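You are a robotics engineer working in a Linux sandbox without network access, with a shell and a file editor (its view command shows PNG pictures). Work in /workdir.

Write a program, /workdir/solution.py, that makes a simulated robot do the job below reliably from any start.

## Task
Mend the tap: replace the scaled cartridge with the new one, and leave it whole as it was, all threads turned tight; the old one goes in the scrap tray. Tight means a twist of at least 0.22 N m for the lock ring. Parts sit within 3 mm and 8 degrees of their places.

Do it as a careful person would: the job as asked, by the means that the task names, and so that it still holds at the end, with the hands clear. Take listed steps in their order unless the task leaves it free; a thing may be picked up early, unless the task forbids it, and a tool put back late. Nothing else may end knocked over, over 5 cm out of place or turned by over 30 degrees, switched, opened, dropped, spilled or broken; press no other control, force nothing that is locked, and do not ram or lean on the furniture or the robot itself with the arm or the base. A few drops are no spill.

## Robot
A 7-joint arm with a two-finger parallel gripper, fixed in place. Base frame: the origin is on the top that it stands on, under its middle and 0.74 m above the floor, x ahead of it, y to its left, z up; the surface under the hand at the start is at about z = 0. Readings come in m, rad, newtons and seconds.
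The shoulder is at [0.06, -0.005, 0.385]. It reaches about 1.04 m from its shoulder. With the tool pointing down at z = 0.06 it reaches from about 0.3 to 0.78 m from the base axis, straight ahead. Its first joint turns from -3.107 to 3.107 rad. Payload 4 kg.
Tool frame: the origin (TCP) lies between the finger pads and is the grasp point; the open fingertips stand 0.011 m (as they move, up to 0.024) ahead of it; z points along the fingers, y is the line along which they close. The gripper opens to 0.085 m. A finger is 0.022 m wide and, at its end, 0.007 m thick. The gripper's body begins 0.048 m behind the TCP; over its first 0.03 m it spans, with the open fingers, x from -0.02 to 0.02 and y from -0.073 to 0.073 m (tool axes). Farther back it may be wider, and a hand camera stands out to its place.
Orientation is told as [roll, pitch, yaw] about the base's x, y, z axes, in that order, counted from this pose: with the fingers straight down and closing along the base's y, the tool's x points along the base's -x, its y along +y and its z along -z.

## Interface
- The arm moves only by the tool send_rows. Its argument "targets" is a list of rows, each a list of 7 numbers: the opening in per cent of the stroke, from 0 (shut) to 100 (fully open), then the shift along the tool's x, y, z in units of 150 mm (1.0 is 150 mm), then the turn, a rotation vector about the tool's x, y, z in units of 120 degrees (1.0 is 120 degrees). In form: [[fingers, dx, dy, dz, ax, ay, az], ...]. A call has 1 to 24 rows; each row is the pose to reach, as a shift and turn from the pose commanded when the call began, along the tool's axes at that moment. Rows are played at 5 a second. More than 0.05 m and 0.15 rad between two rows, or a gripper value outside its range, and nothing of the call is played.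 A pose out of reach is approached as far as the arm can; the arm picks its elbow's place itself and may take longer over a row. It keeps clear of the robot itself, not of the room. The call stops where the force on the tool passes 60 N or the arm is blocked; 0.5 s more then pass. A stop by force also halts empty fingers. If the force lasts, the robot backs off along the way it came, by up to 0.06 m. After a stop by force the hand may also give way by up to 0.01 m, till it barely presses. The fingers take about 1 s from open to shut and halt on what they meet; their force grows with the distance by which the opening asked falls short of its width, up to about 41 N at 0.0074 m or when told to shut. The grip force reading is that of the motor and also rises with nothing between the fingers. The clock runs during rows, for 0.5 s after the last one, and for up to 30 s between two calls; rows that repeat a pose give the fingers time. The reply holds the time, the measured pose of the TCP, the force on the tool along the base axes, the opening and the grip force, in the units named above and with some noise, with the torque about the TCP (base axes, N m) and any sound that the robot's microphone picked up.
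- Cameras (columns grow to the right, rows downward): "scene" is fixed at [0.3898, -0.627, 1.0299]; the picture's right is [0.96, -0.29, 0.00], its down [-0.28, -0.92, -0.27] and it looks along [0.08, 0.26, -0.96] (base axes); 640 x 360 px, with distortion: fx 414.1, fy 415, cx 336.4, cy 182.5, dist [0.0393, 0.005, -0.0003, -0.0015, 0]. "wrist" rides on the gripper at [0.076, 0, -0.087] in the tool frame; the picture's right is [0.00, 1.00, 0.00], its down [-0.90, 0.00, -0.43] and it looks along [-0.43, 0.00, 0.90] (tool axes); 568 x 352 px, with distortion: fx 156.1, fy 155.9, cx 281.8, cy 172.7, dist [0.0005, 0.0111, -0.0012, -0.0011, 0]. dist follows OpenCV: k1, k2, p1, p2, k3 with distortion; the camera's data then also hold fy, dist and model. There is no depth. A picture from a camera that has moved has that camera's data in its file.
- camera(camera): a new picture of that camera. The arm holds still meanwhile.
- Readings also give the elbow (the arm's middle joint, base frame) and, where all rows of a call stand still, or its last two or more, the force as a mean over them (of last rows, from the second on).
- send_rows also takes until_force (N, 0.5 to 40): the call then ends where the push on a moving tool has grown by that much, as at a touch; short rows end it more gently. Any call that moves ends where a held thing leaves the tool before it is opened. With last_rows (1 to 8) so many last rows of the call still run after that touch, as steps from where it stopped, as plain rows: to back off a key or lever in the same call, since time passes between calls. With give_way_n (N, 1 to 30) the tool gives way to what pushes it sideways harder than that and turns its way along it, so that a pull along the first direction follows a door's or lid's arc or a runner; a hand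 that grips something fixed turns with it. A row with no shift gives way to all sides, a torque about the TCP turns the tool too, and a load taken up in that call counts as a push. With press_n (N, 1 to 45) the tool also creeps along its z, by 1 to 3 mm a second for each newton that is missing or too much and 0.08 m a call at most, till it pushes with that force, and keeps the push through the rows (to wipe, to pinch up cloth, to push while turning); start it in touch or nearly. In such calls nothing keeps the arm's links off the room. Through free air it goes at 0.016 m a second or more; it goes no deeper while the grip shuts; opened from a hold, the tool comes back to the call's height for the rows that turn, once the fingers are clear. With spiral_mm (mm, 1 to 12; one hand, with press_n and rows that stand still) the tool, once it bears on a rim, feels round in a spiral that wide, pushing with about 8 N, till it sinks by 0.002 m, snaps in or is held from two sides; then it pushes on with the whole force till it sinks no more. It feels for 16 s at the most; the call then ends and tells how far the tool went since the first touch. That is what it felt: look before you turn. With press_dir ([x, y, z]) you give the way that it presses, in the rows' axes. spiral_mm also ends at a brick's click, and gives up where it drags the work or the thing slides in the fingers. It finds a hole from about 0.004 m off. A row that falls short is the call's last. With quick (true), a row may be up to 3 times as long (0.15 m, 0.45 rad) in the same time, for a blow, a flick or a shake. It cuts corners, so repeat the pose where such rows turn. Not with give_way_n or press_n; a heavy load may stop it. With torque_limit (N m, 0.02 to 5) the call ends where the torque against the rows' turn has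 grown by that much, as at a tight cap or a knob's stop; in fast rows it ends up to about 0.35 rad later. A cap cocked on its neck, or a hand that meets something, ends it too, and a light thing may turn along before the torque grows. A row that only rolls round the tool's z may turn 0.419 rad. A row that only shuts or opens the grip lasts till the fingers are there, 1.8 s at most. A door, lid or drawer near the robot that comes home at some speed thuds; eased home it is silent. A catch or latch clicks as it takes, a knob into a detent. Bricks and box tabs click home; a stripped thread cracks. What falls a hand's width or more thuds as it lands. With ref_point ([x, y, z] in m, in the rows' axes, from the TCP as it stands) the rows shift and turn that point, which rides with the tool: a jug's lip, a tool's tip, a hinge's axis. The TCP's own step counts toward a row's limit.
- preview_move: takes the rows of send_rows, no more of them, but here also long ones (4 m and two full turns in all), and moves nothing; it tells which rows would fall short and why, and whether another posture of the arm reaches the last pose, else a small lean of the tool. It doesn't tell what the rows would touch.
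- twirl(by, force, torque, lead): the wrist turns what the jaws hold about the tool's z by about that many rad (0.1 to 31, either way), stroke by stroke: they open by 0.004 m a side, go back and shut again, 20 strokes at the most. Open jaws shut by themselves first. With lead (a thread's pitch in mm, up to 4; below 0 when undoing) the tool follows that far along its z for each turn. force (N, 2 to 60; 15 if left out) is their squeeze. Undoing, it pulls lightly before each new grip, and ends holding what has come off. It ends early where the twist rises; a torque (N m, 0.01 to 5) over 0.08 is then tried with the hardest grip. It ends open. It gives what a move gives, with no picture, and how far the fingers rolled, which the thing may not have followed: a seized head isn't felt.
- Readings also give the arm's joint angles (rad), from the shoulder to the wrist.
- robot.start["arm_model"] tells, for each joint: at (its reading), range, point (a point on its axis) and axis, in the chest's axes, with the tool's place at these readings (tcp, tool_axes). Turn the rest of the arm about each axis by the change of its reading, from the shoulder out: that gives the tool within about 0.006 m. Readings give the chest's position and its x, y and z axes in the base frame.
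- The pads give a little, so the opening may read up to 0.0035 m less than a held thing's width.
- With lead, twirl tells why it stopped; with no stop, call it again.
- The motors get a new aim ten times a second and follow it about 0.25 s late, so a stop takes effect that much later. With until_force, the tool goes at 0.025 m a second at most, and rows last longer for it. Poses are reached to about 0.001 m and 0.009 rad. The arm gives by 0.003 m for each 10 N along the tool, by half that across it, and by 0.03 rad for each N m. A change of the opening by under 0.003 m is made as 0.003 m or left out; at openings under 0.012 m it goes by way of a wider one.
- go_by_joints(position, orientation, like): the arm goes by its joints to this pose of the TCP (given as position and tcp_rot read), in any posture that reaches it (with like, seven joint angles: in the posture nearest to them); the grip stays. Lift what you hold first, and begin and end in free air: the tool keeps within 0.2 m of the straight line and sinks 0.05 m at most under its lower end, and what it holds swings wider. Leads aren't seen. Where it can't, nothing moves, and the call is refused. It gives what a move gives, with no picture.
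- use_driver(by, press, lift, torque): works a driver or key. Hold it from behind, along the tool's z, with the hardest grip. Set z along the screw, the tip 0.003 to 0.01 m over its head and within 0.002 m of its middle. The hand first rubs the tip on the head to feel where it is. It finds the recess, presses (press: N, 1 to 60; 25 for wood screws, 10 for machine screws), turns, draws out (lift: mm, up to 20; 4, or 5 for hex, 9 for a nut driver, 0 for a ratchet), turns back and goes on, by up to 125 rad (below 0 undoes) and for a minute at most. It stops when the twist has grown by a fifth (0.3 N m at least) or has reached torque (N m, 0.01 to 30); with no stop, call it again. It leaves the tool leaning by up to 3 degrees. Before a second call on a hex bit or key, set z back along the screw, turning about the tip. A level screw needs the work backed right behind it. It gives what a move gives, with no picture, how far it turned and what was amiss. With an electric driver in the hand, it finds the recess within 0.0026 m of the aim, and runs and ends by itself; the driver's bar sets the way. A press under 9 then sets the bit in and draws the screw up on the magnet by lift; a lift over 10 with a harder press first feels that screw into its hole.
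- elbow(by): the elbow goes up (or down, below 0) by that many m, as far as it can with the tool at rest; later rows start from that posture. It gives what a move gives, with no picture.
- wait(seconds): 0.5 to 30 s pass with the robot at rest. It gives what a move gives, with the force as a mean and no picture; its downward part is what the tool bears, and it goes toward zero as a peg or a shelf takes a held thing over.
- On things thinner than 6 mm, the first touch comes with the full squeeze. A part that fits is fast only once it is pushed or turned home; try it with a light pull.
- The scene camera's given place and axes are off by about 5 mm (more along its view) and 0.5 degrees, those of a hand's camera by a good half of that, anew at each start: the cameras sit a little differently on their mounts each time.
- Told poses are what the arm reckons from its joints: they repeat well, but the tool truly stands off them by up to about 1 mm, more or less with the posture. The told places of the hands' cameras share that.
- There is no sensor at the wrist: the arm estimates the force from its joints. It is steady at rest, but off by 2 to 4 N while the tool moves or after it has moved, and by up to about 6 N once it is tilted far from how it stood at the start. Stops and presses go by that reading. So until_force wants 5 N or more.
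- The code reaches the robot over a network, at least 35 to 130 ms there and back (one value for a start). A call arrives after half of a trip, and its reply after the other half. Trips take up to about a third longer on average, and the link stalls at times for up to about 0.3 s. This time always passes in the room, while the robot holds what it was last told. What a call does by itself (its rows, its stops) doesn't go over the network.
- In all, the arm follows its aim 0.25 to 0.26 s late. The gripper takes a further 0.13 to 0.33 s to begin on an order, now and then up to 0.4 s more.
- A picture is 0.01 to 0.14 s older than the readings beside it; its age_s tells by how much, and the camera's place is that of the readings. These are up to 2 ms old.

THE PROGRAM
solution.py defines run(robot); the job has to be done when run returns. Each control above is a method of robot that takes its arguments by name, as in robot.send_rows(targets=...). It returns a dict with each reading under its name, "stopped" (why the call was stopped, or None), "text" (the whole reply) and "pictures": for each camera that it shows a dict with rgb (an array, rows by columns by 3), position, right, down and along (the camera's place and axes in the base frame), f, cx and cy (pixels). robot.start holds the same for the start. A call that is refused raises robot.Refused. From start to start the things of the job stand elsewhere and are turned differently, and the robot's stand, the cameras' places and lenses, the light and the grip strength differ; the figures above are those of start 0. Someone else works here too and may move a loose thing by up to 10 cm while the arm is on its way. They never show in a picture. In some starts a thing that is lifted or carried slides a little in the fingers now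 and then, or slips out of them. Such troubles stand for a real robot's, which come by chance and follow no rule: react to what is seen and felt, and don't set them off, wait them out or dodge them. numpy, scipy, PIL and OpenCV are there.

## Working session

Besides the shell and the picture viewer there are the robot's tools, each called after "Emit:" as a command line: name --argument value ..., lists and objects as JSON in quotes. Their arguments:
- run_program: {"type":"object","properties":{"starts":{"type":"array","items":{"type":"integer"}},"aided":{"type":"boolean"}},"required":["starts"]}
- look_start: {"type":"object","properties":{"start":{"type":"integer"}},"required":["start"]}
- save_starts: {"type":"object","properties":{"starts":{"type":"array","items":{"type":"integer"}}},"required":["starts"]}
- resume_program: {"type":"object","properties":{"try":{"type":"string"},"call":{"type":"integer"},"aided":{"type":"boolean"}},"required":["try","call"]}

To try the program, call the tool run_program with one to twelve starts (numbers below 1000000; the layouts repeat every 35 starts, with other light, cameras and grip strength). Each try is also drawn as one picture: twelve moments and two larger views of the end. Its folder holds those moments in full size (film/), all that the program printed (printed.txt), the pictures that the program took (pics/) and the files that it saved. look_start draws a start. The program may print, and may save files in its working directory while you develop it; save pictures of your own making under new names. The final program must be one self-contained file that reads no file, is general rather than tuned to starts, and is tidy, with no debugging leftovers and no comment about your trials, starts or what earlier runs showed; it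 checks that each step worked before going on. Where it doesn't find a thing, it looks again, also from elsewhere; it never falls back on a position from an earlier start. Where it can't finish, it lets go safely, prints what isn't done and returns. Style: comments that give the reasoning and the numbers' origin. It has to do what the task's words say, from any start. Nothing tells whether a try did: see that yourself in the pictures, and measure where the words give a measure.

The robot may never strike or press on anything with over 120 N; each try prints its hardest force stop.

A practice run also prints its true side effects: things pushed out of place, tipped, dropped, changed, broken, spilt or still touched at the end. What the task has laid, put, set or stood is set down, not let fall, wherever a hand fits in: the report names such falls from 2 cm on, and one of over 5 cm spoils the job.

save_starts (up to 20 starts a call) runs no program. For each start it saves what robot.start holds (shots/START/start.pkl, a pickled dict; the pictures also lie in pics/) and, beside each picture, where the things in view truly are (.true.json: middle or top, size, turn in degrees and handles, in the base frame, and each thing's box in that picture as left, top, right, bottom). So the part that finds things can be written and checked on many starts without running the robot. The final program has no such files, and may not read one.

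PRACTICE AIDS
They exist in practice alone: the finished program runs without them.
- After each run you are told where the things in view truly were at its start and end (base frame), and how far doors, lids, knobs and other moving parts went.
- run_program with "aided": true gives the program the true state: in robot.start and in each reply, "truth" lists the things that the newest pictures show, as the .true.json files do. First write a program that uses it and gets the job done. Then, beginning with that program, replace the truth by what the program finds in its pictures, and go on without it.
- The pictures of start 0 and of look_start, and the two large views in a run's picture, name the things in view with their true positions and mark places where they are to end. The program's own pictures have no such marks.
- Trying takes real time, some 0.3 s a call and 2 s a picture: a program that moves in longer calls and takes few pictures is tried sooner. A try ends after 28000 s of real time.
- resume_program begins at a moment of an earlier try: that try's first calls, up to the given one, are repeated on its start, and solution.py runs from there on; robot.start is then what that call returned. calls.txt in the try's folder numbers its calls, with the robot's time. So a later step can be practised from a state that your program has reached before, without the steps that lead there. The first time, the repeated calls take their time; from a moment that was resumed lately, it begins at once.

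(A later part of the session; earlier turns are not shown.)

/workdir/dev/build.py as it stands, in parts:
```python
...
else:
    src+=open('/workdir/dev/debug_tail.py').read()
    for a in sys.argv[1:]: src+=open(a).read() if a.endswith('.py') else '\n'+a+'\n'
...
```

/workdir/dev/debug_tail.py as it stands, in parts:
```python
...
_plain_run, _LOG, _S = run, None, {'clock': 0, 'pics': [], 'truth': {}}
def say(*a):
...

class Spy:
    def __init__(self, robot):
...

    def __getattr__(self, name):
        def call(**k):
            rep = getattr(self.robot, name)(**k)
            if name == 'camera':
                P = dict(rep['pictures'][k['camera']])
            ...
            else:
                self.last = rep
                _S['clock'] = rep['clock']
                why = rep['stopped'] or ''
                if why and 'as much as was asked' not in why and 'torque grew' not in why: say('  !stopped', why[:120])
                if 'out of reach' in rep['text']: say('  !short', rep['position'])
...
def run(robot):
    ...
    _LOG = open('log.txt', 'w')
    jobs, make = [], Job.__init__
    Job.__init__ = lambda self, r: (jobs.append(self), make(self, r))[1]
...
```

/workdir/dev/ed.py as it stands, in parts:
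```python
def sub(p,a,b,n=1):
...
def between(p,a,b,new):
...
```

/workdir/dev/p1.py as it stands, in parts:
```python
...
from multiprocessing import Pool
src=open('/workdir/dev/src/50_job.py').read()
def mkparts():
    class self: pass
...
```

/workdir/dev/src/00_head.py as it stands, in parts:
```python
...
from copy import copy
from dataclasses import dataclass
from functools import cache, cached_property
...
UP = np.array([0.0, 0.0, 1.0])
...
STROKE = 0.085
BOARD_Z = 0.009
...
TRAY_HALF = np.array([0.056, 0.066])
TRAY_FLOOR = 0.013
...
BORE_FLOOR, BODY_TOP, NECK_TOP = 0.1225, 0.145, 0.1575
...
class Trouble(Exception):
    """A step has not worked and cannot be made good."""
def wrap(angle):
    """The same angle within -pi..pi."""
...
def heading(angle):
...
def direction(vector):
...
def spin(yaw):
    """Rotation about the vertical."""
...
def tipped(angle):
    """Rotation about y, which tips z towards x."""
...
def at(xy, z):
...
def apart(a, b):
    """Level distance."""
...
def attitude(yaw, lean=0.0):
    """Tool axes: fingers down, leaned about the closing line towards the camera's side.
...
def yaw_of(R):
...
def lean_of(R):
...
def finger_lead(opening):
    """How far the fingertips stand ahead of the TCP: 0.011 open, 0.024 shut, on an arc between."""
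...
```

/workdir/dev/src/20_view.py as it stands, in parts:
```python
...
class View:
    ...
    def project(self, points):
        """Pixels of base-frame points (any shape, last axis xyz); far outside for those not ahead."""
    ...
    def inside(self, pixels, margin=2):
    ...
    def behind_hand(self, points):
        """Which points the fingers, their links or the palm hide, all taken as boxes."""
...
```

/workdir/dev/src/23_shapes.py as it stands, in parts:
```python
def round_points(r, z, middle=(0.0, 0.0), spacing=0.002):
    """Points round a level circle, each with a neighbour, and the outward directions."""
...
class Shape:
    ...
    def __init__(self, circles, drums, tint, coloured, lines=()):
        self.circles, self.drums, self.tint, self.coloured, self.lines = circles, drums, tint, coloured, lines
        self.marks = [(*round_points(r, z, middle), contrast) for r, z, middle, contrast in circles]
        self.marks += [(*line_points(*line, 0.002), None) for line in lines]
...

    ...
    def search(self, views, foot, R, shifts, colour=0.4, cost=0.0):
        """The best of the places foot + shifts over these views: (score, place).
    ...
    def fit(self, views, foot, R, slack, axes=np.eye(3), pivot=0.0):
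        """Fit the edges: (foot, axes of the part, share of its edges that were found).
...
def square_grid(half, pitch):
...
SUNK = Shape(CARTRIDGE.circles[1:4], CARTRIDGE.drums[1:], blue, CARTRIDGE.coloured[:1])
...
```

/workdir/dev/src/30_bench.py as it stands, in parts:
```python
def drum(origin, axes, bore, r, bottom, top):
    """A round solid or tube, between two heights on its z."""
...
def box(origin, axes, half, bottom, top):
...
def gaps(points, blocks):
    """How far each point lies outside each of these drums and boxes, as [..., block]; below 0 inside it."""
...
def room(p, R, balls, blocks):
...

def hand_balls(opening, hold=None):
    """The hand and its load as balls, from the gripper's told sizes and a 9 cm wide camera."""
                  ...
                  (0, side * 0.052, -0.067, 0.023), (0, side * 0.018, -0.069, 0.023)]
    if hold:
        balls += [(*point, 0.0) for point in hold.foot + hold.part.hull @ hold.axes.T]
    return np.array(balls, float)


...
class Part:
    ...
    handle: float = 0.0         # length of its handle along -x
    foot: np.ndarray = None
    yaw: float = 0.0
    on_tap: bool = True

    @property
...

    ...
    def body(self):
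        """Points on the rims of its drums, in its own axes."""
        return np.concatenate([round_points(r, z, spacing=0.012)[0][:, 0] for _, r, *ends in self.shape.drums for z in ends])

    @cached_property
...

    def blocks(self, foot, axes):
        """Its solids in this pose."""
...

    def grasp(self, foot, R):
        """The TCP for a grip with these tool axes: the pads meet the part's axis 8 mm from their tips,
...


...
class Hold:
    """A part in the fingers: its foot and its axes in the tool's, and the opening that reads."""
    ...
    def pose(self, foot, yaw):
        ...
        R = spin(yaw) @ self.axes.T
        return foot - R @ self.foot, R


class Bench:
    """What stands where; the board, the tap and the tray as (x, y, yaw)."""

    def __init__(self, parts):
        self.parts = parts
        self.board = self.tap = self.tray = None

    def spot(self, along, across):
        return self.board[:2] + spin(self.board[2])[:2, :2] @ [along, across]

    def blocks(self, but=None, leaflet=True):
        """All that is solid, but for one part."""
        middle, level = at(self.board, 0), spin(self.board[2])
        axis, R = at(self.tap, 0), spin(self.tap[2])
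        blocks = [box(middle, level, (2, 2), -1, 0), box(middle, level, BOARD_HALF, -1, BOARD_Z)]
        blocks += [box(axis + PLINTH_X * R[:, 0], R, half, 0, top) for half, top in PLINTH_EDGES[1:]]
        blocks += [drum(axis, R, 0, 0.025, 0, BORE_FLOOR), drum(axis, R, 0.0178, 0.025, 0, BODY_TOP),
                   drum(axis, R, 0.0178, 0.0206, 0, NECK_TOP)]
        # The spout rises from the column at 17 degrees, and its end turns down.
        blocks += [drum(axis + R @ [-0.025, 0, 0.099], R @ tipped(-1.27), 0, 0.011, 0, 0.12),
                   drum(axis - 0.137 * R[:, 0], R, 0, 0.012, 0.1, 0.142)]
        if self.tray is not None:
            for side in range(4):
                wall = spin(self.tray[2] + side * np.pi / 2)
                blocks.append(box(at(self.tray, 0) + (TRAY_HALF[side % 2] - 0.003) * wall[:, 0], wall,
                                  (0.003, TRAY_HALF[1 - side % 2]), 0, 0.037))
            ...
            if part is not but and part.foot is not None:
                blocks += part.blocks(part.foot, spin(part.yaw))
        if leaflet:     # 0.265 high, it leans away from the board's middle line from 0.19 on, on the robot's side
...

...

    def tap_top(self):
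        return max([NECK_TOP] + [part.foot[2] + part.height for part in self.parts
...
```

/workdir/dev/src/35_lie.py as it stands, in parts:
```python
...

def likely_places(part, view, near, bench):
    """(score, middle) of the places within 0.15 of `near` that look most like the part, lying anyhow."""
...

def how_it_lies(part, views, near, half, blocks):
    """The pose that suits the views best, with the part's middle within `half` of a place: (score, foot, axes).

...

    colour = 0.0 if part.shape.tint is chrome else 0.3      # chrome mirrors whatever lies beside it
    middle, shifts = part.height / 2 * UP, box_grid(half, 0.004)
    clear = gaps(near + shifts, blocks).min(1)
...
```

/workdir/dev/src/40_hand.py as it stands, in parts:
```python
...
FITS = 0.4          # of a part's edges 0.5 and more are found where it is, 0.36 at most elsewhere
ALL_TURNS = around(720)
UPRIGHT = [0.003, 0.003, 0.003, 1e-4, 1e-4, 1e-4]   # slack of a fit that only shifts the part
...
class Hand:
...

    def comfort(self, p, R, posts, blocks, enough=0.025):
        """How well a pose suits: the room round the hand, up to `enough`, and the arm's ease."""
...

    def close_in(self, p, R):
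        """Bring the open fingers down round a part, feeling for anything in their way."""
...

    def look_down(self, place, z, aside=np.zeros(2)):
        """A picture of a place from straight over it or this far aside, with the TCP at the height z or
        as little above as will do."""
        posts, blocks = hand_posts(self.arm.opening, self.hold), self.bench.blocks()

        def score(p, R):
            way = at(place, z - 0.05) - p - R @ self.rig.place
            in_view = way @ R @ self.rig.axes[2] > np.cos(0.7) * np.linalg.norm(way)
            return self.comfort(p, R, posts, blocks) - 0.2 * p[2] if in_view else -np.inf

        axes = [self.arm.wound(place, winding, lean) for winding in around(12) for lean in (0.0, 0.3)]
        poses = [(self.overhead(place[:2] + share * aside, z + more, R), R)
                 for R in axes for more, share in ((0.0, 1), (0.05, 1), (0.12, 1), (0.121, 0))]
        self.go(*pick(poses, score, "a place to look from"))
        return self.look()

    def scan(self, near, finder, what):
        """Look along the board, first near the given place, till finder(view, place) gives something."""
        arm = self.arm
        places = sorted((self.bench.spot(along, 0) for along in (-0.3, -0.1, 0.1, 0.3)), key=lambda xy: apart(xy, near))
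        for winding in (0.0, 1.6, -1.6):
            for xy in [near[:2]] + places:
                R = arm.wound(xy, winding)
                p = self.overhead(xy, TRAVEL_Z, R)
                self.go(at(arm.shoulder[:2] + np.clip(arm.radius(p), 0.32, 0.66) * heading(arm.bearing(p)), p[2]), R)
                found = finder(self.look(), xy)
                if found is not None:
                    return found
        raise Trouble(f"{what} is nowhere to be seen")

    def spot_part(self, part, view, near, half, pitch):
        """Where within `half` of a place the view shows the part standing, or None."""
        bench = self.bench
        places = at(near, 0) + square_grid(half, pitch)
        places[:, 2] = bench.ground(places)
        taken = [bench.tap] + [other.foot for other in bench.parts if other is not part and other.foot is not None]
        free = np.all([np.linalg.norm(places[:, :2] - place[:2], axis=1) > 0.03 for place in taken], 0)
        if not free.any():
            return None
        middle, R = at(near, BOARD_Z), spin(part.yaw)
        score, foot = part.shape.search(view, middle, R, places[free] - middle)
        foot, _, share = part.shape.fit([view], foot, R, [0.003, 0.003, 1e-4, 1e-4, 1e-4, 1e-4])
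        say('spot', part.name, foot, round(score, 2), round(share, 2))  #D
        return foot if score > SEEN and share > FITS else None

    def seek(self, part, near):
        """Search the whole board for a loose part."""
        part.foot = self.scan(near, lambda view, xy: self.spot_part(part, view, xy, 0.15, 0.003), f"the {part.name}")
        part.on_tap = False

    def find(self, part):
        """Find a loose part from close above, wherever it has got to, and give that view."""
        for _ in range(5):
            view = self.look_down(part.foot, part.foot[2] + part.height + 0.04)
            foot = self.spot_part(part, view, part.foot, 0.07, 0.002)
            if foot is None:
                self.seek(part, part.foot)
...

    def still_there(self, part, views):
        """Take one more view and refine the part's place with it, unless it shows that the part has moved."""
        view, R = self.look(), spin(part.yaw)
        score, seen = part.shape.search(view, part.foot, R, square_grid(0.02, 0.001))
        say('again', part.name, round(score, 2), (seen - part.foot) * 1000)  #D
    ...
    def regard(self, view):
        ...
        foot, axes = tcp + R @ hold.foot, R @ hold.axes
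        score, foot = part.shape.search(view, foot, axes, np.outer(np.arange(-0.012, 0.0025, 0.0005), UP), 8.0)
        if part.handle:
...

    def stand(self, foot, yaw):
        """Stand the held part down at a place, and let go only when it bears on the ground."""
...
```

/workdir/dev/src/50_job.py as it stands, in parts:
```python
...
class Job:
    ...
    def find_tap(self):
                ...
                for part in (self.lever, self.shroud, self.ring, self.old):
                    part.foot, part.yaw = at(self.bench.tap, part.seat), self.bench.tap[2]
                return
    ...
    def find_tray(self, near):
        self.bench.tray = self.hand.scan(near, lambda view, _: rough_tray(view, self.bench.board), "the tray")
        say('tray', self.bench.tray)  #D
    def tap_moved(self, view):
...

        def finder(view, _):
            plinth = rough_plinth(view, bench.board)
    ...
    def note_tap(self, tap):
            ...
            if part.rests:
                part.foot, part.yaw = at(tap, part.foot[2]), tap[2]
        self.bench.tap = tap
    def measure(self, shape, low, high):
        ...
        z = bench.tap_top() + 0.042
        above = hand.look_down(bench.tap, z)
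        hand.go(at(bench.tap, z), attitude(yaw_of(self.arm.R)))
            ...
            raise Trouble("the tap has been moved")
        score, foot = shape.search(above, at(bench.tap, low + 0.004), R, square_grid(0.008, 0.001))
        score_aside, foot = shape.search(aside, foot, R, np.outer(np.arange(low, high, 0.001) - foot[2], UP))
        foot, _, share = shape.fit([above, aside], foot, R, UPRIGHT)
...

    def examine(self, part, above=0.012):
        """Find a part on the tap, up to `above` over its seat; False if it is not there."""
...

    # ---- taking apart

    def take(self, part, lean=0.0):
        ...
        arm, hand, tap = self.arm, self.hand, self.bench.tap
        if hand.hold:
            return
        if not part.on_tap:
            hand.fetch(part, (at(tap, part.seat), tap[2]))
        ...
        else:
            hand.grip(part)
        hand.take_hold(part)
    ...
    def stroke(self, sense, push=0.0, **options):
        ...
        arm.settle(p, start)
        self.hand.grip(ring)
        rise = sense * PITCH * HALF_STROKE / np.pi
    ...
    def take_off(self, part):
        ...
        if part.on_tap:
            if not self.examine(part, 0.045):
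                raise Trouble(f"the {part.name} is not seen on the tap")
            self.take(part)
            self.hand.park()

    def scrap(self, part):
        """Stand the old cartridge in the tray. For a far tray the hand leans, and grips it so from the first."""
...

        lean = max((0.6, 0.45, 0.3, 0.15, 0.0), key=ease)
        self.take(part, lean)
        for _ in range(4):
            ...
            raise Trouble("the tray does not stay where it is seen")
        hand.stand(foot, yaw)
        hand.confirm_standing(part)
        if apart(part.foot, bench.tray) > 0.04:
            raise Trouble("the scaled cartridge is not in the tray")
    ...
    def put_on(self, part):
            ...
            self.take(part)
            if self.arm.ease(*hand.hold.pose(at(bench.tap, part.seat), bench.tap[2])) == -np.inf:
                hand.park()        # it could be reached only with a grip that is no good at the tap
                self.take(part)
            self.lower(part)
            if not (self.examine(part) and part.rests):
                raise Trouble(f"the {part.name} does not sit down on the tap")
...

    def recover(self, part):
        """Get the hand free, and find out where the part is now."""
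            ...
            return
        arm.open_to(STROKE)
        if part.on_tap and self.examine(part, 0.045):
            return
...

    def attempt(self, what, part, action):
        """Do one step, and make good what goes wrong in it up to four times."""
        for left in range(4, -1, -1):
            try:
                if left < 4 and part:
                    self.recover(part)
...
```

```bash
cd /workdir && python3 - <<'E'
exec(open('dev/ed.py').read())
# ---- Part / Hold
sub('00_head.py','import dataclass','import dataclass, field')
sub('30_bench.py','''    foot: np.ndarray = None
    yaw: float = 0.0
    on_tap: bool = True
''','''    foot: np.ndarray = None     # where it is believed to be; None while it is in the hand
    axes: np.ndarray = field(default_factory=lambda: np.eye(3))
    on_tap: bool = True

    @property
    def yaw(self):
        return direction(self.axes[:, 0])

    @property
    def middle(self):
        return self.foot + self.height / 2 * self.axes[:, 2]
''')
sub('30_bench.py','''        return np.concatenate([round_points(r, z, spacing=0.012)[0][:, 0] for _, r, *ends in self.shape.drums for z in ends])
''','''        rims = {(r, z) for *radii, bottom, top in self.shape.drums for r in radii if r for z in (bottom, top)}
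        return np.concatenate([round_points(r, z, spacing=0.015)[0][:, 0] for r, z in sorted(rims)])
''')
between('30_bench.py','    def blocks(self, foot, axes):','    def grasp','''    def blocks(self):
        blocks = [drum(self.foot, self.axes, 0, r, 0, top) for _, r, _, top in self.shape.drums]
        if self.handle:
            half = self.handle / 2
            blocks.append(box(self.foot - half * self.axes[:, 0], self.axes, (half, 0.0075), 0.022, self.height))
        return blocks

    def grips(self):
        """Ways to grip it as it lies, across a drum or from end to end: (TCP, tool axes, width)."""
        level = direction(UP @ self.axes)       # this twist has the fingers close along a level line
        across = [(2 * r, z) for _, r, bottom, top in self.shape.drums if top - bottom > 0.012
                  for z in np.linspace(bottom + 0.002, top - 0.002, 4)]
        ways = [(attitude(level + twist, lean), across) for twist in around(16) for lean in around(48)]
        ways += [(spin(twist) @ tipped(np.pi / 2) @ attitude(side), [(self.height, self.height / 2)])
                 for twist in around(48) for side in (-np.pi / 2, np.pi / 2)]
        for turn, places in ways:
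            R = self.axes @ turn
            if R[2, 2] < 0 and abs(R[2, 1]) < 0.45 and LEANS[0] < lean_of(R) < LEANS[1]:
                for width, z in places:
                    yield self.foot + z * self.axes[:, 2] - (finger_lead(width) - 0.008) * R[:, 2], R, width

''')
sub('30_bench.py','blocks += part.blocks(part.foot, spin(part.yaw))','blocks += part.blocks()')
sub('30_bench.py','def hand_balls(','''LEANS = (-0.52, 1.2)    # leaned farther either way, the camera or the palm meets the board


def hand_balls(''')
sub('30_bench.py','''    if hold:
        balls += [(*point, 0.0) for point in hold.foot + hold.part.hull @ hold.axes.T]
    return np.array(balls, float)
''','''    return np.array(balls + ([(*point, 0.0) for point in hold.hull] if hold else []), float)
''')
sub('30_bench.py','''        return foot - R @ self.foot, R
''','''        return foot - R @ self.foot, R

    @property
    def hull(self):
        return self.foot + self.part.hull @ self.axes.T

    def setting(self):
        """How best to set the part down: (merit in m, the tool's lean, the TCP's height over the ground).

        If the hand cannot lean far enough to stand it up, on its side is halfway there. It rights itself
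        from 0.6 of the tilt at which it would topple."""
        part, balls, options = self.part, hand_balls(self.width, self), []
        upright = np.arctan2(self.axes[0, 2], -self.axes[2, 2])
        for lean in np.clip(wrap(upright + np.array([0, 1.53, -1.53, np.pi, -upright])), *LEANS):
            up = attitude(0.0, lean)[2]
            tilt = np.arccos(np.clip(up @ self.axes[:, 2], -1, 1))
            height = np.max(balls[:, 3] - balls[:, :3] @ up)
            middle = height + up @ (self.foot + part.height / 2 * self.axes[:, 2])
            handle = abs(up @ self.axes[:, 0]) if part.handle else 0.0
            if tilt < 0.6 * np.arctan2(part.radius - part.handle / 6, part.height / 2):
                merit, drop = 0.3 - 0.1 * tilt, middle - part.height / 2
            elif abs(tilt - 1.55) < 0.06:
                merit, drop = 0.15 - 0.08 * handle, middle - part.radius
            else:
                merit, drop = (0.0 if tilt > 2.9 else -np.inf), middle - part.height / 2
            options.append((merit - 0.02 * abs(lean) - 1.5 * drop if drop < 0.016 else -np.inf, lean, height))
        return max(options)
''')
sub('30_bench.py','''    def tap_top(self):''','''    def in_tray(self, part):
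        return apart(part.middle, self.tray) < TRAY_HALF[0] - part.radius and part.middle[2] < TRAY_FLOOR + 0.04

    def tap_top(self):''')
# ---- likely places
between('35_lie.py','def likely_places','def how_it_lies','''def likely_places(part, views, near, bench):
    """(score, middle) of the places within 0.15 of `near` that look most like the part, lying anyhow."""
    def clear_view(view, places):
        """Neither inside nor behind a known thing, which would pass for the part too easily."""
        sight = places[:, None] + 0.015 * UP + np.arange(0, 0.55, 0.035)[:, None] * (view.origin - places[:, None])
        return (gaps(sight, blocks).min((1, 2)) > 0.004) & view.inside(view.project(places), 12) & ~view.behind_hand(places)

    blocks, found = bench.blocks(but=part, leaflet=False), []
    for tile in at(near, 0) + square_grid(0.1, 0.1):
        places = tile + square_grid(0.05, 0.003)
        places[:, 2] = bench.ground(places)
        weights = np.array([clear_view(view, places) for view in views], float)
        weights /= weights.sum(0) + 0.4     # what fewer views show counts for less
        for axes in tilts(0.4):
            middle = tile + UP * np.max((part.height / 2 * UP - part.body) @ axes[2])
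            foot = middle - part.height / 2 * axes[:, 2]
            scores = sum(weight * part.shape.scores(view, foot, axes, places - tile, part.shape.trust)
                         for view, weight in zip(views, weights))
            found.append((scores.max(), middle + places[np.argmax(scores)] - tile))
    found.sort(key=lambda place: -place[0])
    return [(score, middle) for i, (score, middle) in enumerate(found[:200])
            if all(apart(middle, other) > 0.02 for _, other in found[:i])]


''')
sub('35_lie.py','''    colour = 0.0 if part.shape.tint is chrome else 0.3      # chrome mirrors whatever lies beside it
    middle, shifts =''','''    colour = part.shape.trust
    middle, shifts =''')
sub('23_shapes.py','''        self.marks = [(*round_points''','''        # The colour's weight in any pose and place: chrome mirrors what lies beside it, tan is the wood's too.
        self.trust = {chrome: 0.0, tan: 0.1}.get(tint, 0.3)
        self.marks = [(*round_points''')

# ---- Hand
between('40_hand.py','    def comfort(','    def close_in(','''    def comfort(self, p, R, balls, blocks, enough=0.025, least=0.0):
        """How well a pose suits: the arm's ease, less what the room round the hand lacks of `enough`."""
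        ease = self.arm.ease(p, R)
        clear = room(p, R, balls, blocks) if ease > -np.inf else np.zeros(1)
        return ease - np.sum(np.maximum(enough - clear, 0)) if clear.min() > least else -np.inf

    def go(self, p, R):
        """Up, across at the lowest height that clears everything, and down to this pose."""
        arm = self.arm
        arm.resync()
        level, ceiling = max(arm.p[2], p[2]), TRAVEL_Z
        if self.hold:
            hang = max(np.max(-self.hold.hull @ axes[2]) for axes in (arm.R, R))
            ceiling = max(ceiling, self.bench.tap_top() + 0.02 + hang)
        if self.bench.tap is not None:
            balls, blocks = hand_balls(arm.opening, self.hold), self.bench.blocks()
            while level < ceiling and any(room(*pose, balls, blocks).min() < 0.016
                                          for pose in arm.route(at(arm.p, level), at(p, level), R)):
                level = min(level + 0.02, ceiling)
        # A hand that starts higher than it need be sinks on the way, where the arm reaches farther.
        end = min(level, max(p[2], ceiling))
        arrived = level < arm.p[2] + 0.002 or arm.line(at(arm.p, level))
        arrived = arrived and arm.play(arm.route(at(arm.p, level), at(p, end), R))
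        arrived = arrived and arm.line(p, R)
        self.check_hold()
        if not arrived and np.linalg.norm(arm.p - p) > 0.005:
            say('go failed', p, arm.p, arm.reply["text"][:300])  #D
            raise Trouble("the arm was stopped on its way")

    def check_hold(self):
        """Raise if the part is no longer in the fingers; it is then believed to stand under them."""
        if self.hold and abs(self.arm.opening - self.hold.width) > 0.004:
            part = self.hold.part
            self.forget_hold()
            part.foot[2], part.axes = part.seat if part.on_tap else self.bench.ground(part.foot), spin(part.yaw)
            raise Trouble(f"the {part.name} slipped out of the fingers")

    def forget_hold(self):
        part, arm = self.hold.part, self.arm
        part.foot, part.axes = arm.p + arm.R @ self.hold.foot, arm.R @ self.hold.axes
        part.on_tap = apart(part.foot, self.bench.tap) < 0.012
        self.hold = None

    def grip(self, part, width):
        """Shut the fingers on the part; their opening tells whether it is between them."""
        arm = self.arm
        arm.open_to(0.0)
        say('grip', part.name, arm.opening, arm.reply["grasp_force"])  #D
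        if abs(arm.opening - width) > 0.004:
            arm.open_to(width + 0.016)
            raise Trouble(f"the fingers missed the {part.name}")

    def take_hold(self, part):
        """Note how the gripped part lies in the hand; the fingers have drawn it to their middle."""
        arm = self.arm
        foot = (part.foot - arm.p) @ arm.R - [0, (part.middle - arm.p) @ arm.R[:, 1], 0]
        self.hold, part.foot, part.on_tap = Hold(part, foot, arm.R.T @ part.axes, arm.opening), None, False

    def lift(self, height, step):
        """Lift the held part straight up till its foot is at this height."""
        arm = self.arm
        arm.rise(max(height - (arm.p + arm.R @ self.hold.foot)[2], 0), step=step, rest=1)
        self.check_hold()

    def let_go(self):
        """Open, and draw the fingers back till their tips are clear of the part."""
        arm, hold = self.arm, self.hold
        self.forget_hold()
        arm.open_to(max(hold.part.wide, hold.width + 0.016))
        arm.resync()
        arm.line(arm.p - (0.033 - hold.hull[:, 2].min()) * arm.R[:, 2], step=0.015)

''')
between('40_hand.py','    def look_down(self','    def scan(','''    def look_down(self, place, z, aside=np.zeros(2)):
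        """A picture of a place from straight over it or this far aside, with the TCP at the height z or
        as little above as will do."""
        balls, blocks = hand_balls(self.arm.opening, self.hold), self.bench.blocks()

        def score(p, R):
            way = place - p - R @ self.rig.place
            in_view = way @ R @ self.rig.axes[2] > np.cos(0.7) * np.linalg.norm(way)
            turn = abs(self.arm.winding(p, R) - self.arm.winding(self.arm.p, self.arm.R)) if aside.any() else 0.0
            return self.comfort(p, R, balls, blocks, least=0.012) - 0.2 * p[2] - 0.002 * turn if in_view else -np.inf

        axes = [self.arm.wound(place, winding, lean) for winding in around(12) for lean in (0.0, 0.3)]
        poses = [(self.overhead(place[:2] + share * aside, min(z + more, 0.3), R), R)
                 for R in axes for more, share in ((0.0, 1), (0.04, 1), (0.08, 1), (0.12, 0.5), (0.18, 0))]
        self.go(*pick(poses, score, "a place to look from"))
        return self.look()

    def look_round(self, place, z, aside):
        """Pictures of a place from three sides."""
        return [self.look_down(place, z, aside * heading(self.arm.bearing(place) + side)) for side in (-2.1, 0.0, 2.1)]

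    def stations(self, near):
        """Places from which to search the whole board: the one given, then others by their distance."""
        arm = self.arm
        places = [near[:2]] + sorted((self.bench.spot(along, 0) for along in (-0.28, 0.0, 0.28)), key=lambda xy: apart(xy, near))
        return [at(arm.shoulder[:2] + np.clip(arm.radius(xy), 0.36, 0.72) * heading(arm.bearing(xy)), BOARD_Z) for xy in places]

''')
between('40_hand.py','    def scan(','    def still_there(','''    def scan(self, near, finder, what):
        """Look along the board, first near the given place, till finder(view) gives something."""
        for aside in (np.zeros(2), 0.1 * heading(0.0), 0.1 * heading(2.1), 0.1 * heading(4.2)):
            for place in self.stations(near):
                found = finder(self.look_down(place, TRAVEL_Z, aside))
                if found is not None:
                    return found
        raise Trouble(f"{what} is nowhere to be seen")

    def inspect(self, part, near, half):
        """Look closely at a place, and note the part's pose if it lies there."""
        z = min(near[2] + 0.095, TRAVEL_Z)
        views = self.look_round(near, z, 0.07) + [self.look_down(near, z)]
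        score, foot, axes = how_it_lies(part, views, near, half, self.bench.blocks(but=part, leaflet=False))
        say('inspect', part.name, near, half, 'score', round(score, 2), 'middle', foot + axes @ [-0.032 * bool(part.handle), 0, part.height / 2], 'tilt', round(np.degrees(np.arccos(axes[2, 2]))))  #D
        if score > LIES_THERE:
            part.foot, part.axes, part.on_tap = foot, axes, apart(foot, self.bench.tap) < 0.004
        return score > LIES_THERE

    def locate(self, part, near):
        """Find a part wherever and however it lies; on the tap first, if it was last seen about there."""
        bench, tried = self.bench, []
        self.arm.open_to(STROKE)
        over_tap = at(bench.tap, bench.tap_top() - 0.005 if part.handle else NECK_TOP + 0.018)
        if apart(near, bench.tap) < 0.06 and self.inspect(part, over_tap, 0.036):
            return
        for least in (0.36, 0.25):      # the likelier places everywhere, then the less likely
            for place in self.stations(near):
                likely = likely_places(part, self.look_round(place, TRAVEL_Z, 0.1), place, bench)
                say('likely', [(round(float(s), 2), m.round(3).tolist()) for s, m in likely[:3]])  #D
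                for score, middle in likely[:3]:
                    if score > least and all(apart(middle, other) > 0.015 for other in tried):
                        if self.inspect(part, middle + 0.006 * UP, 0.024):
                            return
                        tried.append(middle)
            if self.inspect(part, over_tap, 0.036):
                return
        raise Trouble(f"the {part.name} is nowhere to be seen")

    def seek(self, part, near, will_do=lambda part: False):
        """Find a part, and stand it on the board unless it stands there, rests on the tap or `will_do`."""
        for _ in range(6):
            self.locate(part, near)
            upright = part.axes[2, 2] > np.cos(0.11)
            if upright and (part.rests or abs(part.foot[2] - BOARD_Z) < 0.003 and not self.bench.in_tray(part)):
                part.axes = spin(part.yaw)
                return
            if will_do(part):
                return
            self.pick_up(part)
            self.park()
            near = part.middle
        raise Trouble(f"the {part.name} will not stand")

    def pick_up(self, part):
        """Take up a part that lies anyhow, with the grip from which it can best be set down."""
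        arm, blocks, own = self.arm, self.bench.blocks(but=part), np.array(part.blocks())

        def start(p, R):
            """From here the fingers come in, their tips clear of the part's body."""
            return p - (0.028 - np.min((part.foot + part.body @ part.axes.T - p) @ R[:, 2])) * R[:, 2]

        def score(p, R, width):
            snug, wide = hand_balls(width + 0.003), hand_balls(width + 0.016)
            if min(room(p, R, snug, blocks).min() - 0.001, room(p, R, snug, own).min(), room(p, R, wide, own).min()) < 0:
                return -np.inf
            way_in = [(p + start(p, R)) / 2] + [start(p, R) + z * UP for z in (0.0, 0.03, 0.06, 0.1)]
            if min(room(point, R, wide, np.r_[blocks, own]).min() for point in way_in) < 0.001:
                return -np.inf
            merit = Hold(part, (part.foot - p) @ R, R.T @ part.axes, width).setting()[0]
            off_middle = np.linalg.norm(p + (finger_lead(width) - 0.008) * R[:, 2] - part.middle)
            return merit + self.comfort(p, R, wide, blocks, 0.008) - 0.5 * off_middle - 0.05 * abs(R[2, 1])

        def freedom(way):
            clear = [room(arm.p + far * way, arm.R, balls, blocks).min() for far in (0.005, 0.01, 0.02, 0.03, 0.045, 0.06)]
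            return np.sum(np.minimum(clear, 0.004)) + 0.004 * way[2]

        p, R, width = pick(list(part.grips()), score, f"the {part.name}")
        say('pick_up', part.name, 'width', round(width, 3), 'lean', round(lean_of(R), 2), 'roll', round(R[2, 1], 2), 'winding', round(arm.winding(p, R), 2), 'room', round(room(p, R, hand_balls(width + 0.016), blocks[2:]).min(), 4))  #D
        arm.open_to(width + 0.016)
        self.go(start(p, R), R)
        self.close_in(p, R)
        self.grip(part, width - 0.001)
        self.take_hold(part)
        # It may be hooked on the tap, or lie under the spout, so it need not come away straight up.
        balls = hand_balls(width, self.hold)
        way = max((spin(towards) @ tipped(slope) @ UP for slope in (0.0, 0.3, 0.7, 1.3) for towards in around(8)), key=freedom)
        free = arm.line(arm.aim_p + 0.06 * way, step=0.004, until_force=14)
        say('   away', way, free, np.round(self.hold.setting(), 2))  #D
        self.check_hold()
        if not free:
            self.let_go()
            raise Trouble(f"the {part.name} does not come away")

    def spot_part(self, part, view, half, pitch):
        """Where within `half` of its supposed place the view shows the part standing, or None."""
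        R = spin(part.yaw)
        score, foot = part.shape.search([view], at(part.foot, self.bench.ground(part.foot)), R, square_grid(half, pitch))
        foot, _, share = part.shape.fit([view], foot, R, [0.003, 0.003, 1e-4, 1e-4, 1e-4, 1e-4])
        say('spot', part.name, foot, round(score, 2), round(share, 2))  #D
        return foot if score > SEEN and share > FITS else None

    def find(self, part):
        """Find a loose part from close above, wherever it has got to, and give that view."""
        for _ in range(5):
            view = self.look_down(part.foot, part.foot[2] + part.height + 0.04)
            foot = self.spot_part(part, view, 0.03, 0.0015)
            if foot is None:
                self.seek(part, part.foot)
                continue
            moved, part.foot = apart(foot, part.foot), foot
            if moved < 0.012:
                if part.pointer:
                    score, yaw = part.pointer([view], foot, np.eye(3), ALL_TURNS)
                    part.axes = spin(yaw)
                    say('pointer', round(score, 2), np.degrees(part.yaw))  #D
                return view
        raise Trouble(f"the {part.name} does not stay where it is seen")

    def fetch(self, part, home):
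        """Take a loose part up, if possible with a grip that can also bring it to the foot and yaw `home`."""
        arm, bench = self.arm, self.bench

        def score(twist, lean):
            R, there = attitude(part.yaw + twist, lean), attitude(home[1] + twist, lean)
            onward = max(arm.ease(part.grasp(home[0], there), there), -1.0)
            return self.comfort(part.grasp(part.foot, R), R, hand_balls(part.wide), bench.blocks(but=part)) + onward

        grips = [(twist, lean) for twist in around(part.sides) for lean in (0.0, 0.15, 0.3, 0.45, 0.6)]
        for _ in range(5):
            arm.open_to(part.wide)
            views = [self.find(part)]
            twist, lean = max(grips, key=lambda grip: score(*grip))
            if score(twist, lean) < -0.9:       # it stands awkwardly, so it is moved first
                self.pick_up(part)
                self.park()
                continue
            R = attitude(part.yaw + twist, lean)
            say('fetch', part.name, 'twist', np.degrees(twist), 'lean', lean, 'winding', arm.winding(part.foot, R))  #D
            # Someone may move it as the hand comes near, so it is seen again from over it and from round it.
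            arm.open_to(part.wide)
            self.go(part.grasp(part.foot + UP * (part.height - part.tips + 0.008), R), R)
            if not self.still_there(part, views):
                continue
            self.close_in(part.grasp(part.foot, R), R)
            if self.still_there(part, views):
                arm.settle(part.grasp(part.foot, R), R)
                self.grip(part, part.width)
                if part.sides == 4:     # a square stem is turned square to the pads
                    part.axes = spin(yaw_of(arm.R) - twist)
                self.take_hold(part)
                self.lift(bench.ground(arm.p) + 0.03, 0.005)
                return
        raise Trouble(f"the {part.name} keeps moving")

''')
sub('40_hand.py','part.shape.search(view, part.foot, R, square_grid(0.02, 0.001))','part.shape.search([view], part.foot, R, square_grid(0.02, 0.001))')
sub('40_hand.py','part.shape.search(view, foot, axes, np.outer(np.arange(-0.012, 0.0025, 0.0005), UP), 8.0)','part.shape.search([view], foot, axes, np.outer(np.arange(-0.012, 0.0025, 0.0005), UP), cost=8.0)')
between('40_hand.py','    def stand(self',None,'''    def set_down(self, p, R):
        """Bring the held part to the ground, due at about this pose, and let go only when it bears on it."""
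        arm, name = self.arm, self.hold.part.name
        self.go(p + 0.018 * UP, R)
        for _ in range(4):      # a stop in free air is the force reading's drift
            touched = arm.feel(0.03, 5.0, 0.0015)
            self.check_hold()
            say('stand', name, touched, round((arm.p[2] - p[2]) * 1000, 1))  #D
            if touched and (arm.p[2] < p[2] + 0.003 or arm.feel(0.003, 5.0)):
                self.let_go()
                return
        raise Trouble(f"the {name} found no ground")

    def park(self):
        """Set the held part down on a free place of the board, near the tap and easy to take it up from."""
        arm, bench, hold = self.arm, self.bench, self.hold
        balls, blocks = hand_balls(hold.part.wide, hold), bench.blocks()
        _, lean, height = hold.setting()

        def score(p, R):
            axis = R @ hold.axes[:, 2]
            worth = min(self.comfort(point + 0.002 * UP, R, balls, blocks, 0.05) for point in (p, p - 0.05 * lean * R[:, 2]))
            if abs(axis[2]) < 0.5:      # from its side it is taken up again with the camera low over its top
                worth += max(self.comfort(p, attitude(direction(-axis), LEANS[0]), balls[:-len(hold.hull)], blocks[2:], 0.05), -0.2)
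            return worth - 0.04 * apart(p, bench.tap) - 0.2 * max(abs((p[:2] - bench.board[:2]) @ across) - 0.05, 0)

        across = heading(bench.board[2] + np.pi / 2)
        spots = [bench.spot(along, aside) for along in np.arange(-0.36, 0.37, 0.02) for aside in np.arange(-0.1, 0.11, 0.025)]
        poses = [(at(xy, BOARD_Z + height), attitude(bench.board[2] + turn, lean)) for xy in spots
                 if 0.34 < arm.radius(xy) < 0.66 and apart(xy, bench.tray) > 0.1 for turn in around(8)]
        p, R = pick(poses, score, "a free place")
        say('park', hold.part.name, p, 'lean', round(lean, 2), 'winding', round(arm.winding(p, R), 2), 'room', round(room(p, R, balls, blocks[2:]).min(), 3))  #D
        self.set_down(p, R)

    def confirm_standing(self, part):
        foot = self.spot_part(part, self.look(), 0.01, 0.001)
        if foot is None:
            raise Trouble(f"the {part.name} is not seen to stand where it was put")
        part.foot, part.axes = foot, spin(part.yaw)
''')
sub('40_hand.py','ALL_TURNS =','LIES_THERE = 0.46   # from four sides a part scores 0.5 to 0.85, other things 0.42 at most\nALL_TURNS =')

# ---- Job
J='50_job.py'
sub(J,'part.foot, part.yaw = at(self.bench.tap, part.seat), self.bench.tap[2]','part.foot, part.axes = at(self.bench.tap, part.seat), spin(self.bench.tap[2])')
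sub(J,'part.foot, part.yaw = at(tap, part.foot[2]), tap[2]','part.foot, part.axes = at(tap, part.foot[2]), spin(tap[2])')
sub(J,'lambda view, _: rough_tray','lambda view: rough_tray')
sub(J,'def finder(view, _):','def finder(view):')
sub(J,'above = hand.look_down(bench.tap, z)','above = hand.look_down(at(bench.tap, NECK_TOP), z)')
sub(J,'shape.search(above,','shape.search([above],'); sub(J,'shape.search(aside,','shape.search([aside],')
sub(J,'hand.grip(part)','hand.grip(part, part.width)'); sub(J,'self.hand.grip(ring)','self.hand.grip(ring, ring.width)')
between(J,'    def examine(','    # ---- taking apart','''    def examine(self, part):
        """Find a part on the tap; False unless it rests there."""
        say('examine', part.name)  #D
        foot = self.measure(SUNK if part is self.new else part.shape, part.seat - 0.004, part.seat + 0.012)
        if foot is None:
            return False
        part.foot, part.on_tap = at(foot, max(foot[2], part.seat)), True
        if part.rests:      # the shroud's and the old cartridge's edges are too faint to give the axis
            faint = part in (self.shroud, self.old)
            self.note_tap(self.bench.tap if faint else np.r_[foot[:2], self.bench.tap[2]])
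        return part.rests

''')
sub(J,'''            if not self.examine(part, 0.045):
                raise Trouble(f"the {part.name} is not seen on the tap")
            self.take(part)
            self.hand.park()
''','''            if not self.examine(part):
                raise Trouble(f"the {part.name} is not seen on the tap")
            self.take(part)
            self.hand.park()
            self.hand.confirm_standing(part)
''')
sub(J,'''        lean = max((0.6, 0.45, 0.3, 0.15, 0.0), key=ease)
''','''        if bench.in_tray(part):
            return
        lean = max((0.6, 0.45, 0.3, 0.15, 0.0), key=ease)
''')
sub(J,'hand.stand(foot, yaw)','hand.set_down(*hand.hold.pose(foot, yaw))')
sub(J,'if apart(part.foot, bench.tray) > 0.04:','if not bench.in_tray(part):')
between(J,'            if self.arm.ease(*hand.hold.pose(at(bench.tap, part.seat)','            self.lower(part)','')
sub(J,'if not (self.examine(part) and part.rests):','if not self.examine(part):')
between(J,'        arm.open_to(STROKE)\n        if part.on_tap and self.examine','    def attempt','''        hand.seek(part, part.foot, lambda part: part is self.old and self.bench.in_tray(part))
        if part.on_tap:
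            self.note_tap(self.bench.tap)

''')
sub(J,'''up to four times."""
        for left in range(4, -1, -1):''','''up to seven times."""
        for left in range(7, -1, -1):''')
sub(J,'if left < 4 and part:','if left < 7 and part:')
sub(J,'''            hand.park()
            return
        hand.seek''','''            hand.park()
        hand.seek''')
sub(J,'''            if hand.hold:
                self.recover(hand.hold.part)
        except''','''            if hand.hold:
                self.unload()
        except''')
between(J,'    def recover(','    def attempt','''    def unload(self):
        """Take the held part off the tap, if it is on it, and park it."""
        self.arm.resync()
        if apart(self.arm.p, self.bench.tap) < 0.03:
            self.hand.lift(self.bench.tap_top() + 0.015, 0.003)
        self.hand.park()

    def recover(self, part):
        """Get the hand free, and the part standing on the board or resting on the tap."""
        if self.hand.hold:
            self.unload()
        self.arm.resync()
        self.hand.seek(part, part.foot, lambda part: part is self.old and self.bench.in_tray(part))
        self.note_tap(self.bench.tap)

''')
E
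python3 - <<'E'
s=open('/workdir/dev/debug_tail.py').read()
s=s.replace("""            rep = getattr(self.robot, name)(**k)
""","""            rep = _inject(self, k) if name == 'send_rows' else None
            rep = rep or getattr(self.robot, name)(**k)
""").replace("class Spy:",'''DROPS, _JOBS = 0, []


def _inject(spy, k):
    """practice only: let the held part go now and then, as a slip would"""
    hand = _JOBS[0].hand if _JOBS and hasattr(_JOBS[0], 'hand') else None
    if not DROPS or hand is None or hand.hold is None or set(k) != {'targets'}: return None
    if 'rng' not in _S:
        _S['rng'] = np.random.default_rng(int(spy.start['pictures']['scene']['rgb'].sum()) + SALT); _S['left'] = DROPS; _S['hold'] = None
    rng, rows = _S['rng'], np.array(k['targets'])
    if rows[0, 0] > 0: return None
    if _S['hold'] is not hand.hold:
        _S['hold'], _S['run'] = hand.hold, 0.0
        _S['due'] = (rng.uniform(0.015, 0.055) if rng.random() < 0.75 else rng.uniform(0.055, 0.35)) if rng.random() < RATE.get(hand.hold.part.name[:3], 0.3) else 9
    way = _S['run'] + np.cumsum(np.linalg.norm(np.diff(np.r_[[[0, 0, 0]], rows[:, 1:4]], axis=0), axis=1)) * 0.15
    _S['run'] = way[-1]
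    if way[-1] < _S['due'] or not _S['left']: return None
    i = int(np.argmax(way >= _S['due'])); _S['left'] -= 1; _S['due'] = 9
    rows = rows[np.minimum(np.arange(min(i + 5, 24)), min(i + 1, len(rows) - 1))]
    rows[max(min(i, len(rows) - 4) - 1, 0):, 0] = min(100, 100 * (hand.hold.width + 0.006) / STROKE)
    spy.robot.send_rows(targets=rows.tolist())
    rep = spy.robot.send_rows(targets=[[0, 0, 0, 0, 0, 0, 0]] * 3)
    say('INJECT', hand.hold.part.name, round(way[i], 3), rep['position'], rep['opening'])
    rep['stopped'] = 'injected slip'
    return rep


SALT, RATE = 0, {}


class Spy:''').replace("jobs, make = [], Job.__init__","jobs, make = _JOBS, Job.__init__")
s=s.replace("if why and 'as much","if why and 'injected' not in why and 'as much")
s=s.replace("                self.last = rep\n","""                self.last = rep
                q = rep['joint angles']
                if (q[5] < 0) != _S.get('flip', False): _S['flip'] = q[5] < 0; say('  wrist flip', q[5] < 0, q)
""")
open('/workdir/dev/debug_tail.py','w').write(s)
E
python3 dev/build.py
```

```text
1945 lines
```

```bash
cd /workdir; ls; ls dev dev/src; wc -l dev/src/*; ls runs | tail -5
```

```text
dev
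pics
runs
shots
solution.py
start0
tab.py
dev:
aid1.py
build.py
cal.pkl
db.py
debug_tail.py
dims.py
e1.py
e10.py
e11.py
e12.py
e13.py
e2.py
e3.py
e4.py
e5.py
e6.py
e7.py
e8.py
e9.py
ed.py
gather.py
layouts.pkl
lib.py
mkcal.py
p1.py
p2.py
p3.py
p4.py
p5.py
p6.py
samples.py
solution_aided_old.py
solution_v1_final.py
src
src_v1
sum1.py
sum2.py
view.py
x_lean.py
xlib.py

dev/src:
00_head.py
10_arm.py
20_view.py
21_coarse.py
22_edges.py
23_shapes.py
24_rig.py
30_bench.py
35_lie.py
40_hand.py
50_job.py
   94 dev/src/00_head.py
  121 dev/src/10_arm.py
  101 dev/src/20_view.py
   74 dev/src/21_coarse.py
   62 dev/src/22_edges.py
  211 dev/src/23_shapes.py
  100 dev/src/24_rig.py
  209 dev/src/30_bench.py
   85 dev/src/35_lie.py
  360 dev/src/40_hand.py
  436 dev/src/50_job.py
 1853 total
025_start108
025_start109
025_start110
025_start111
026_start0
```

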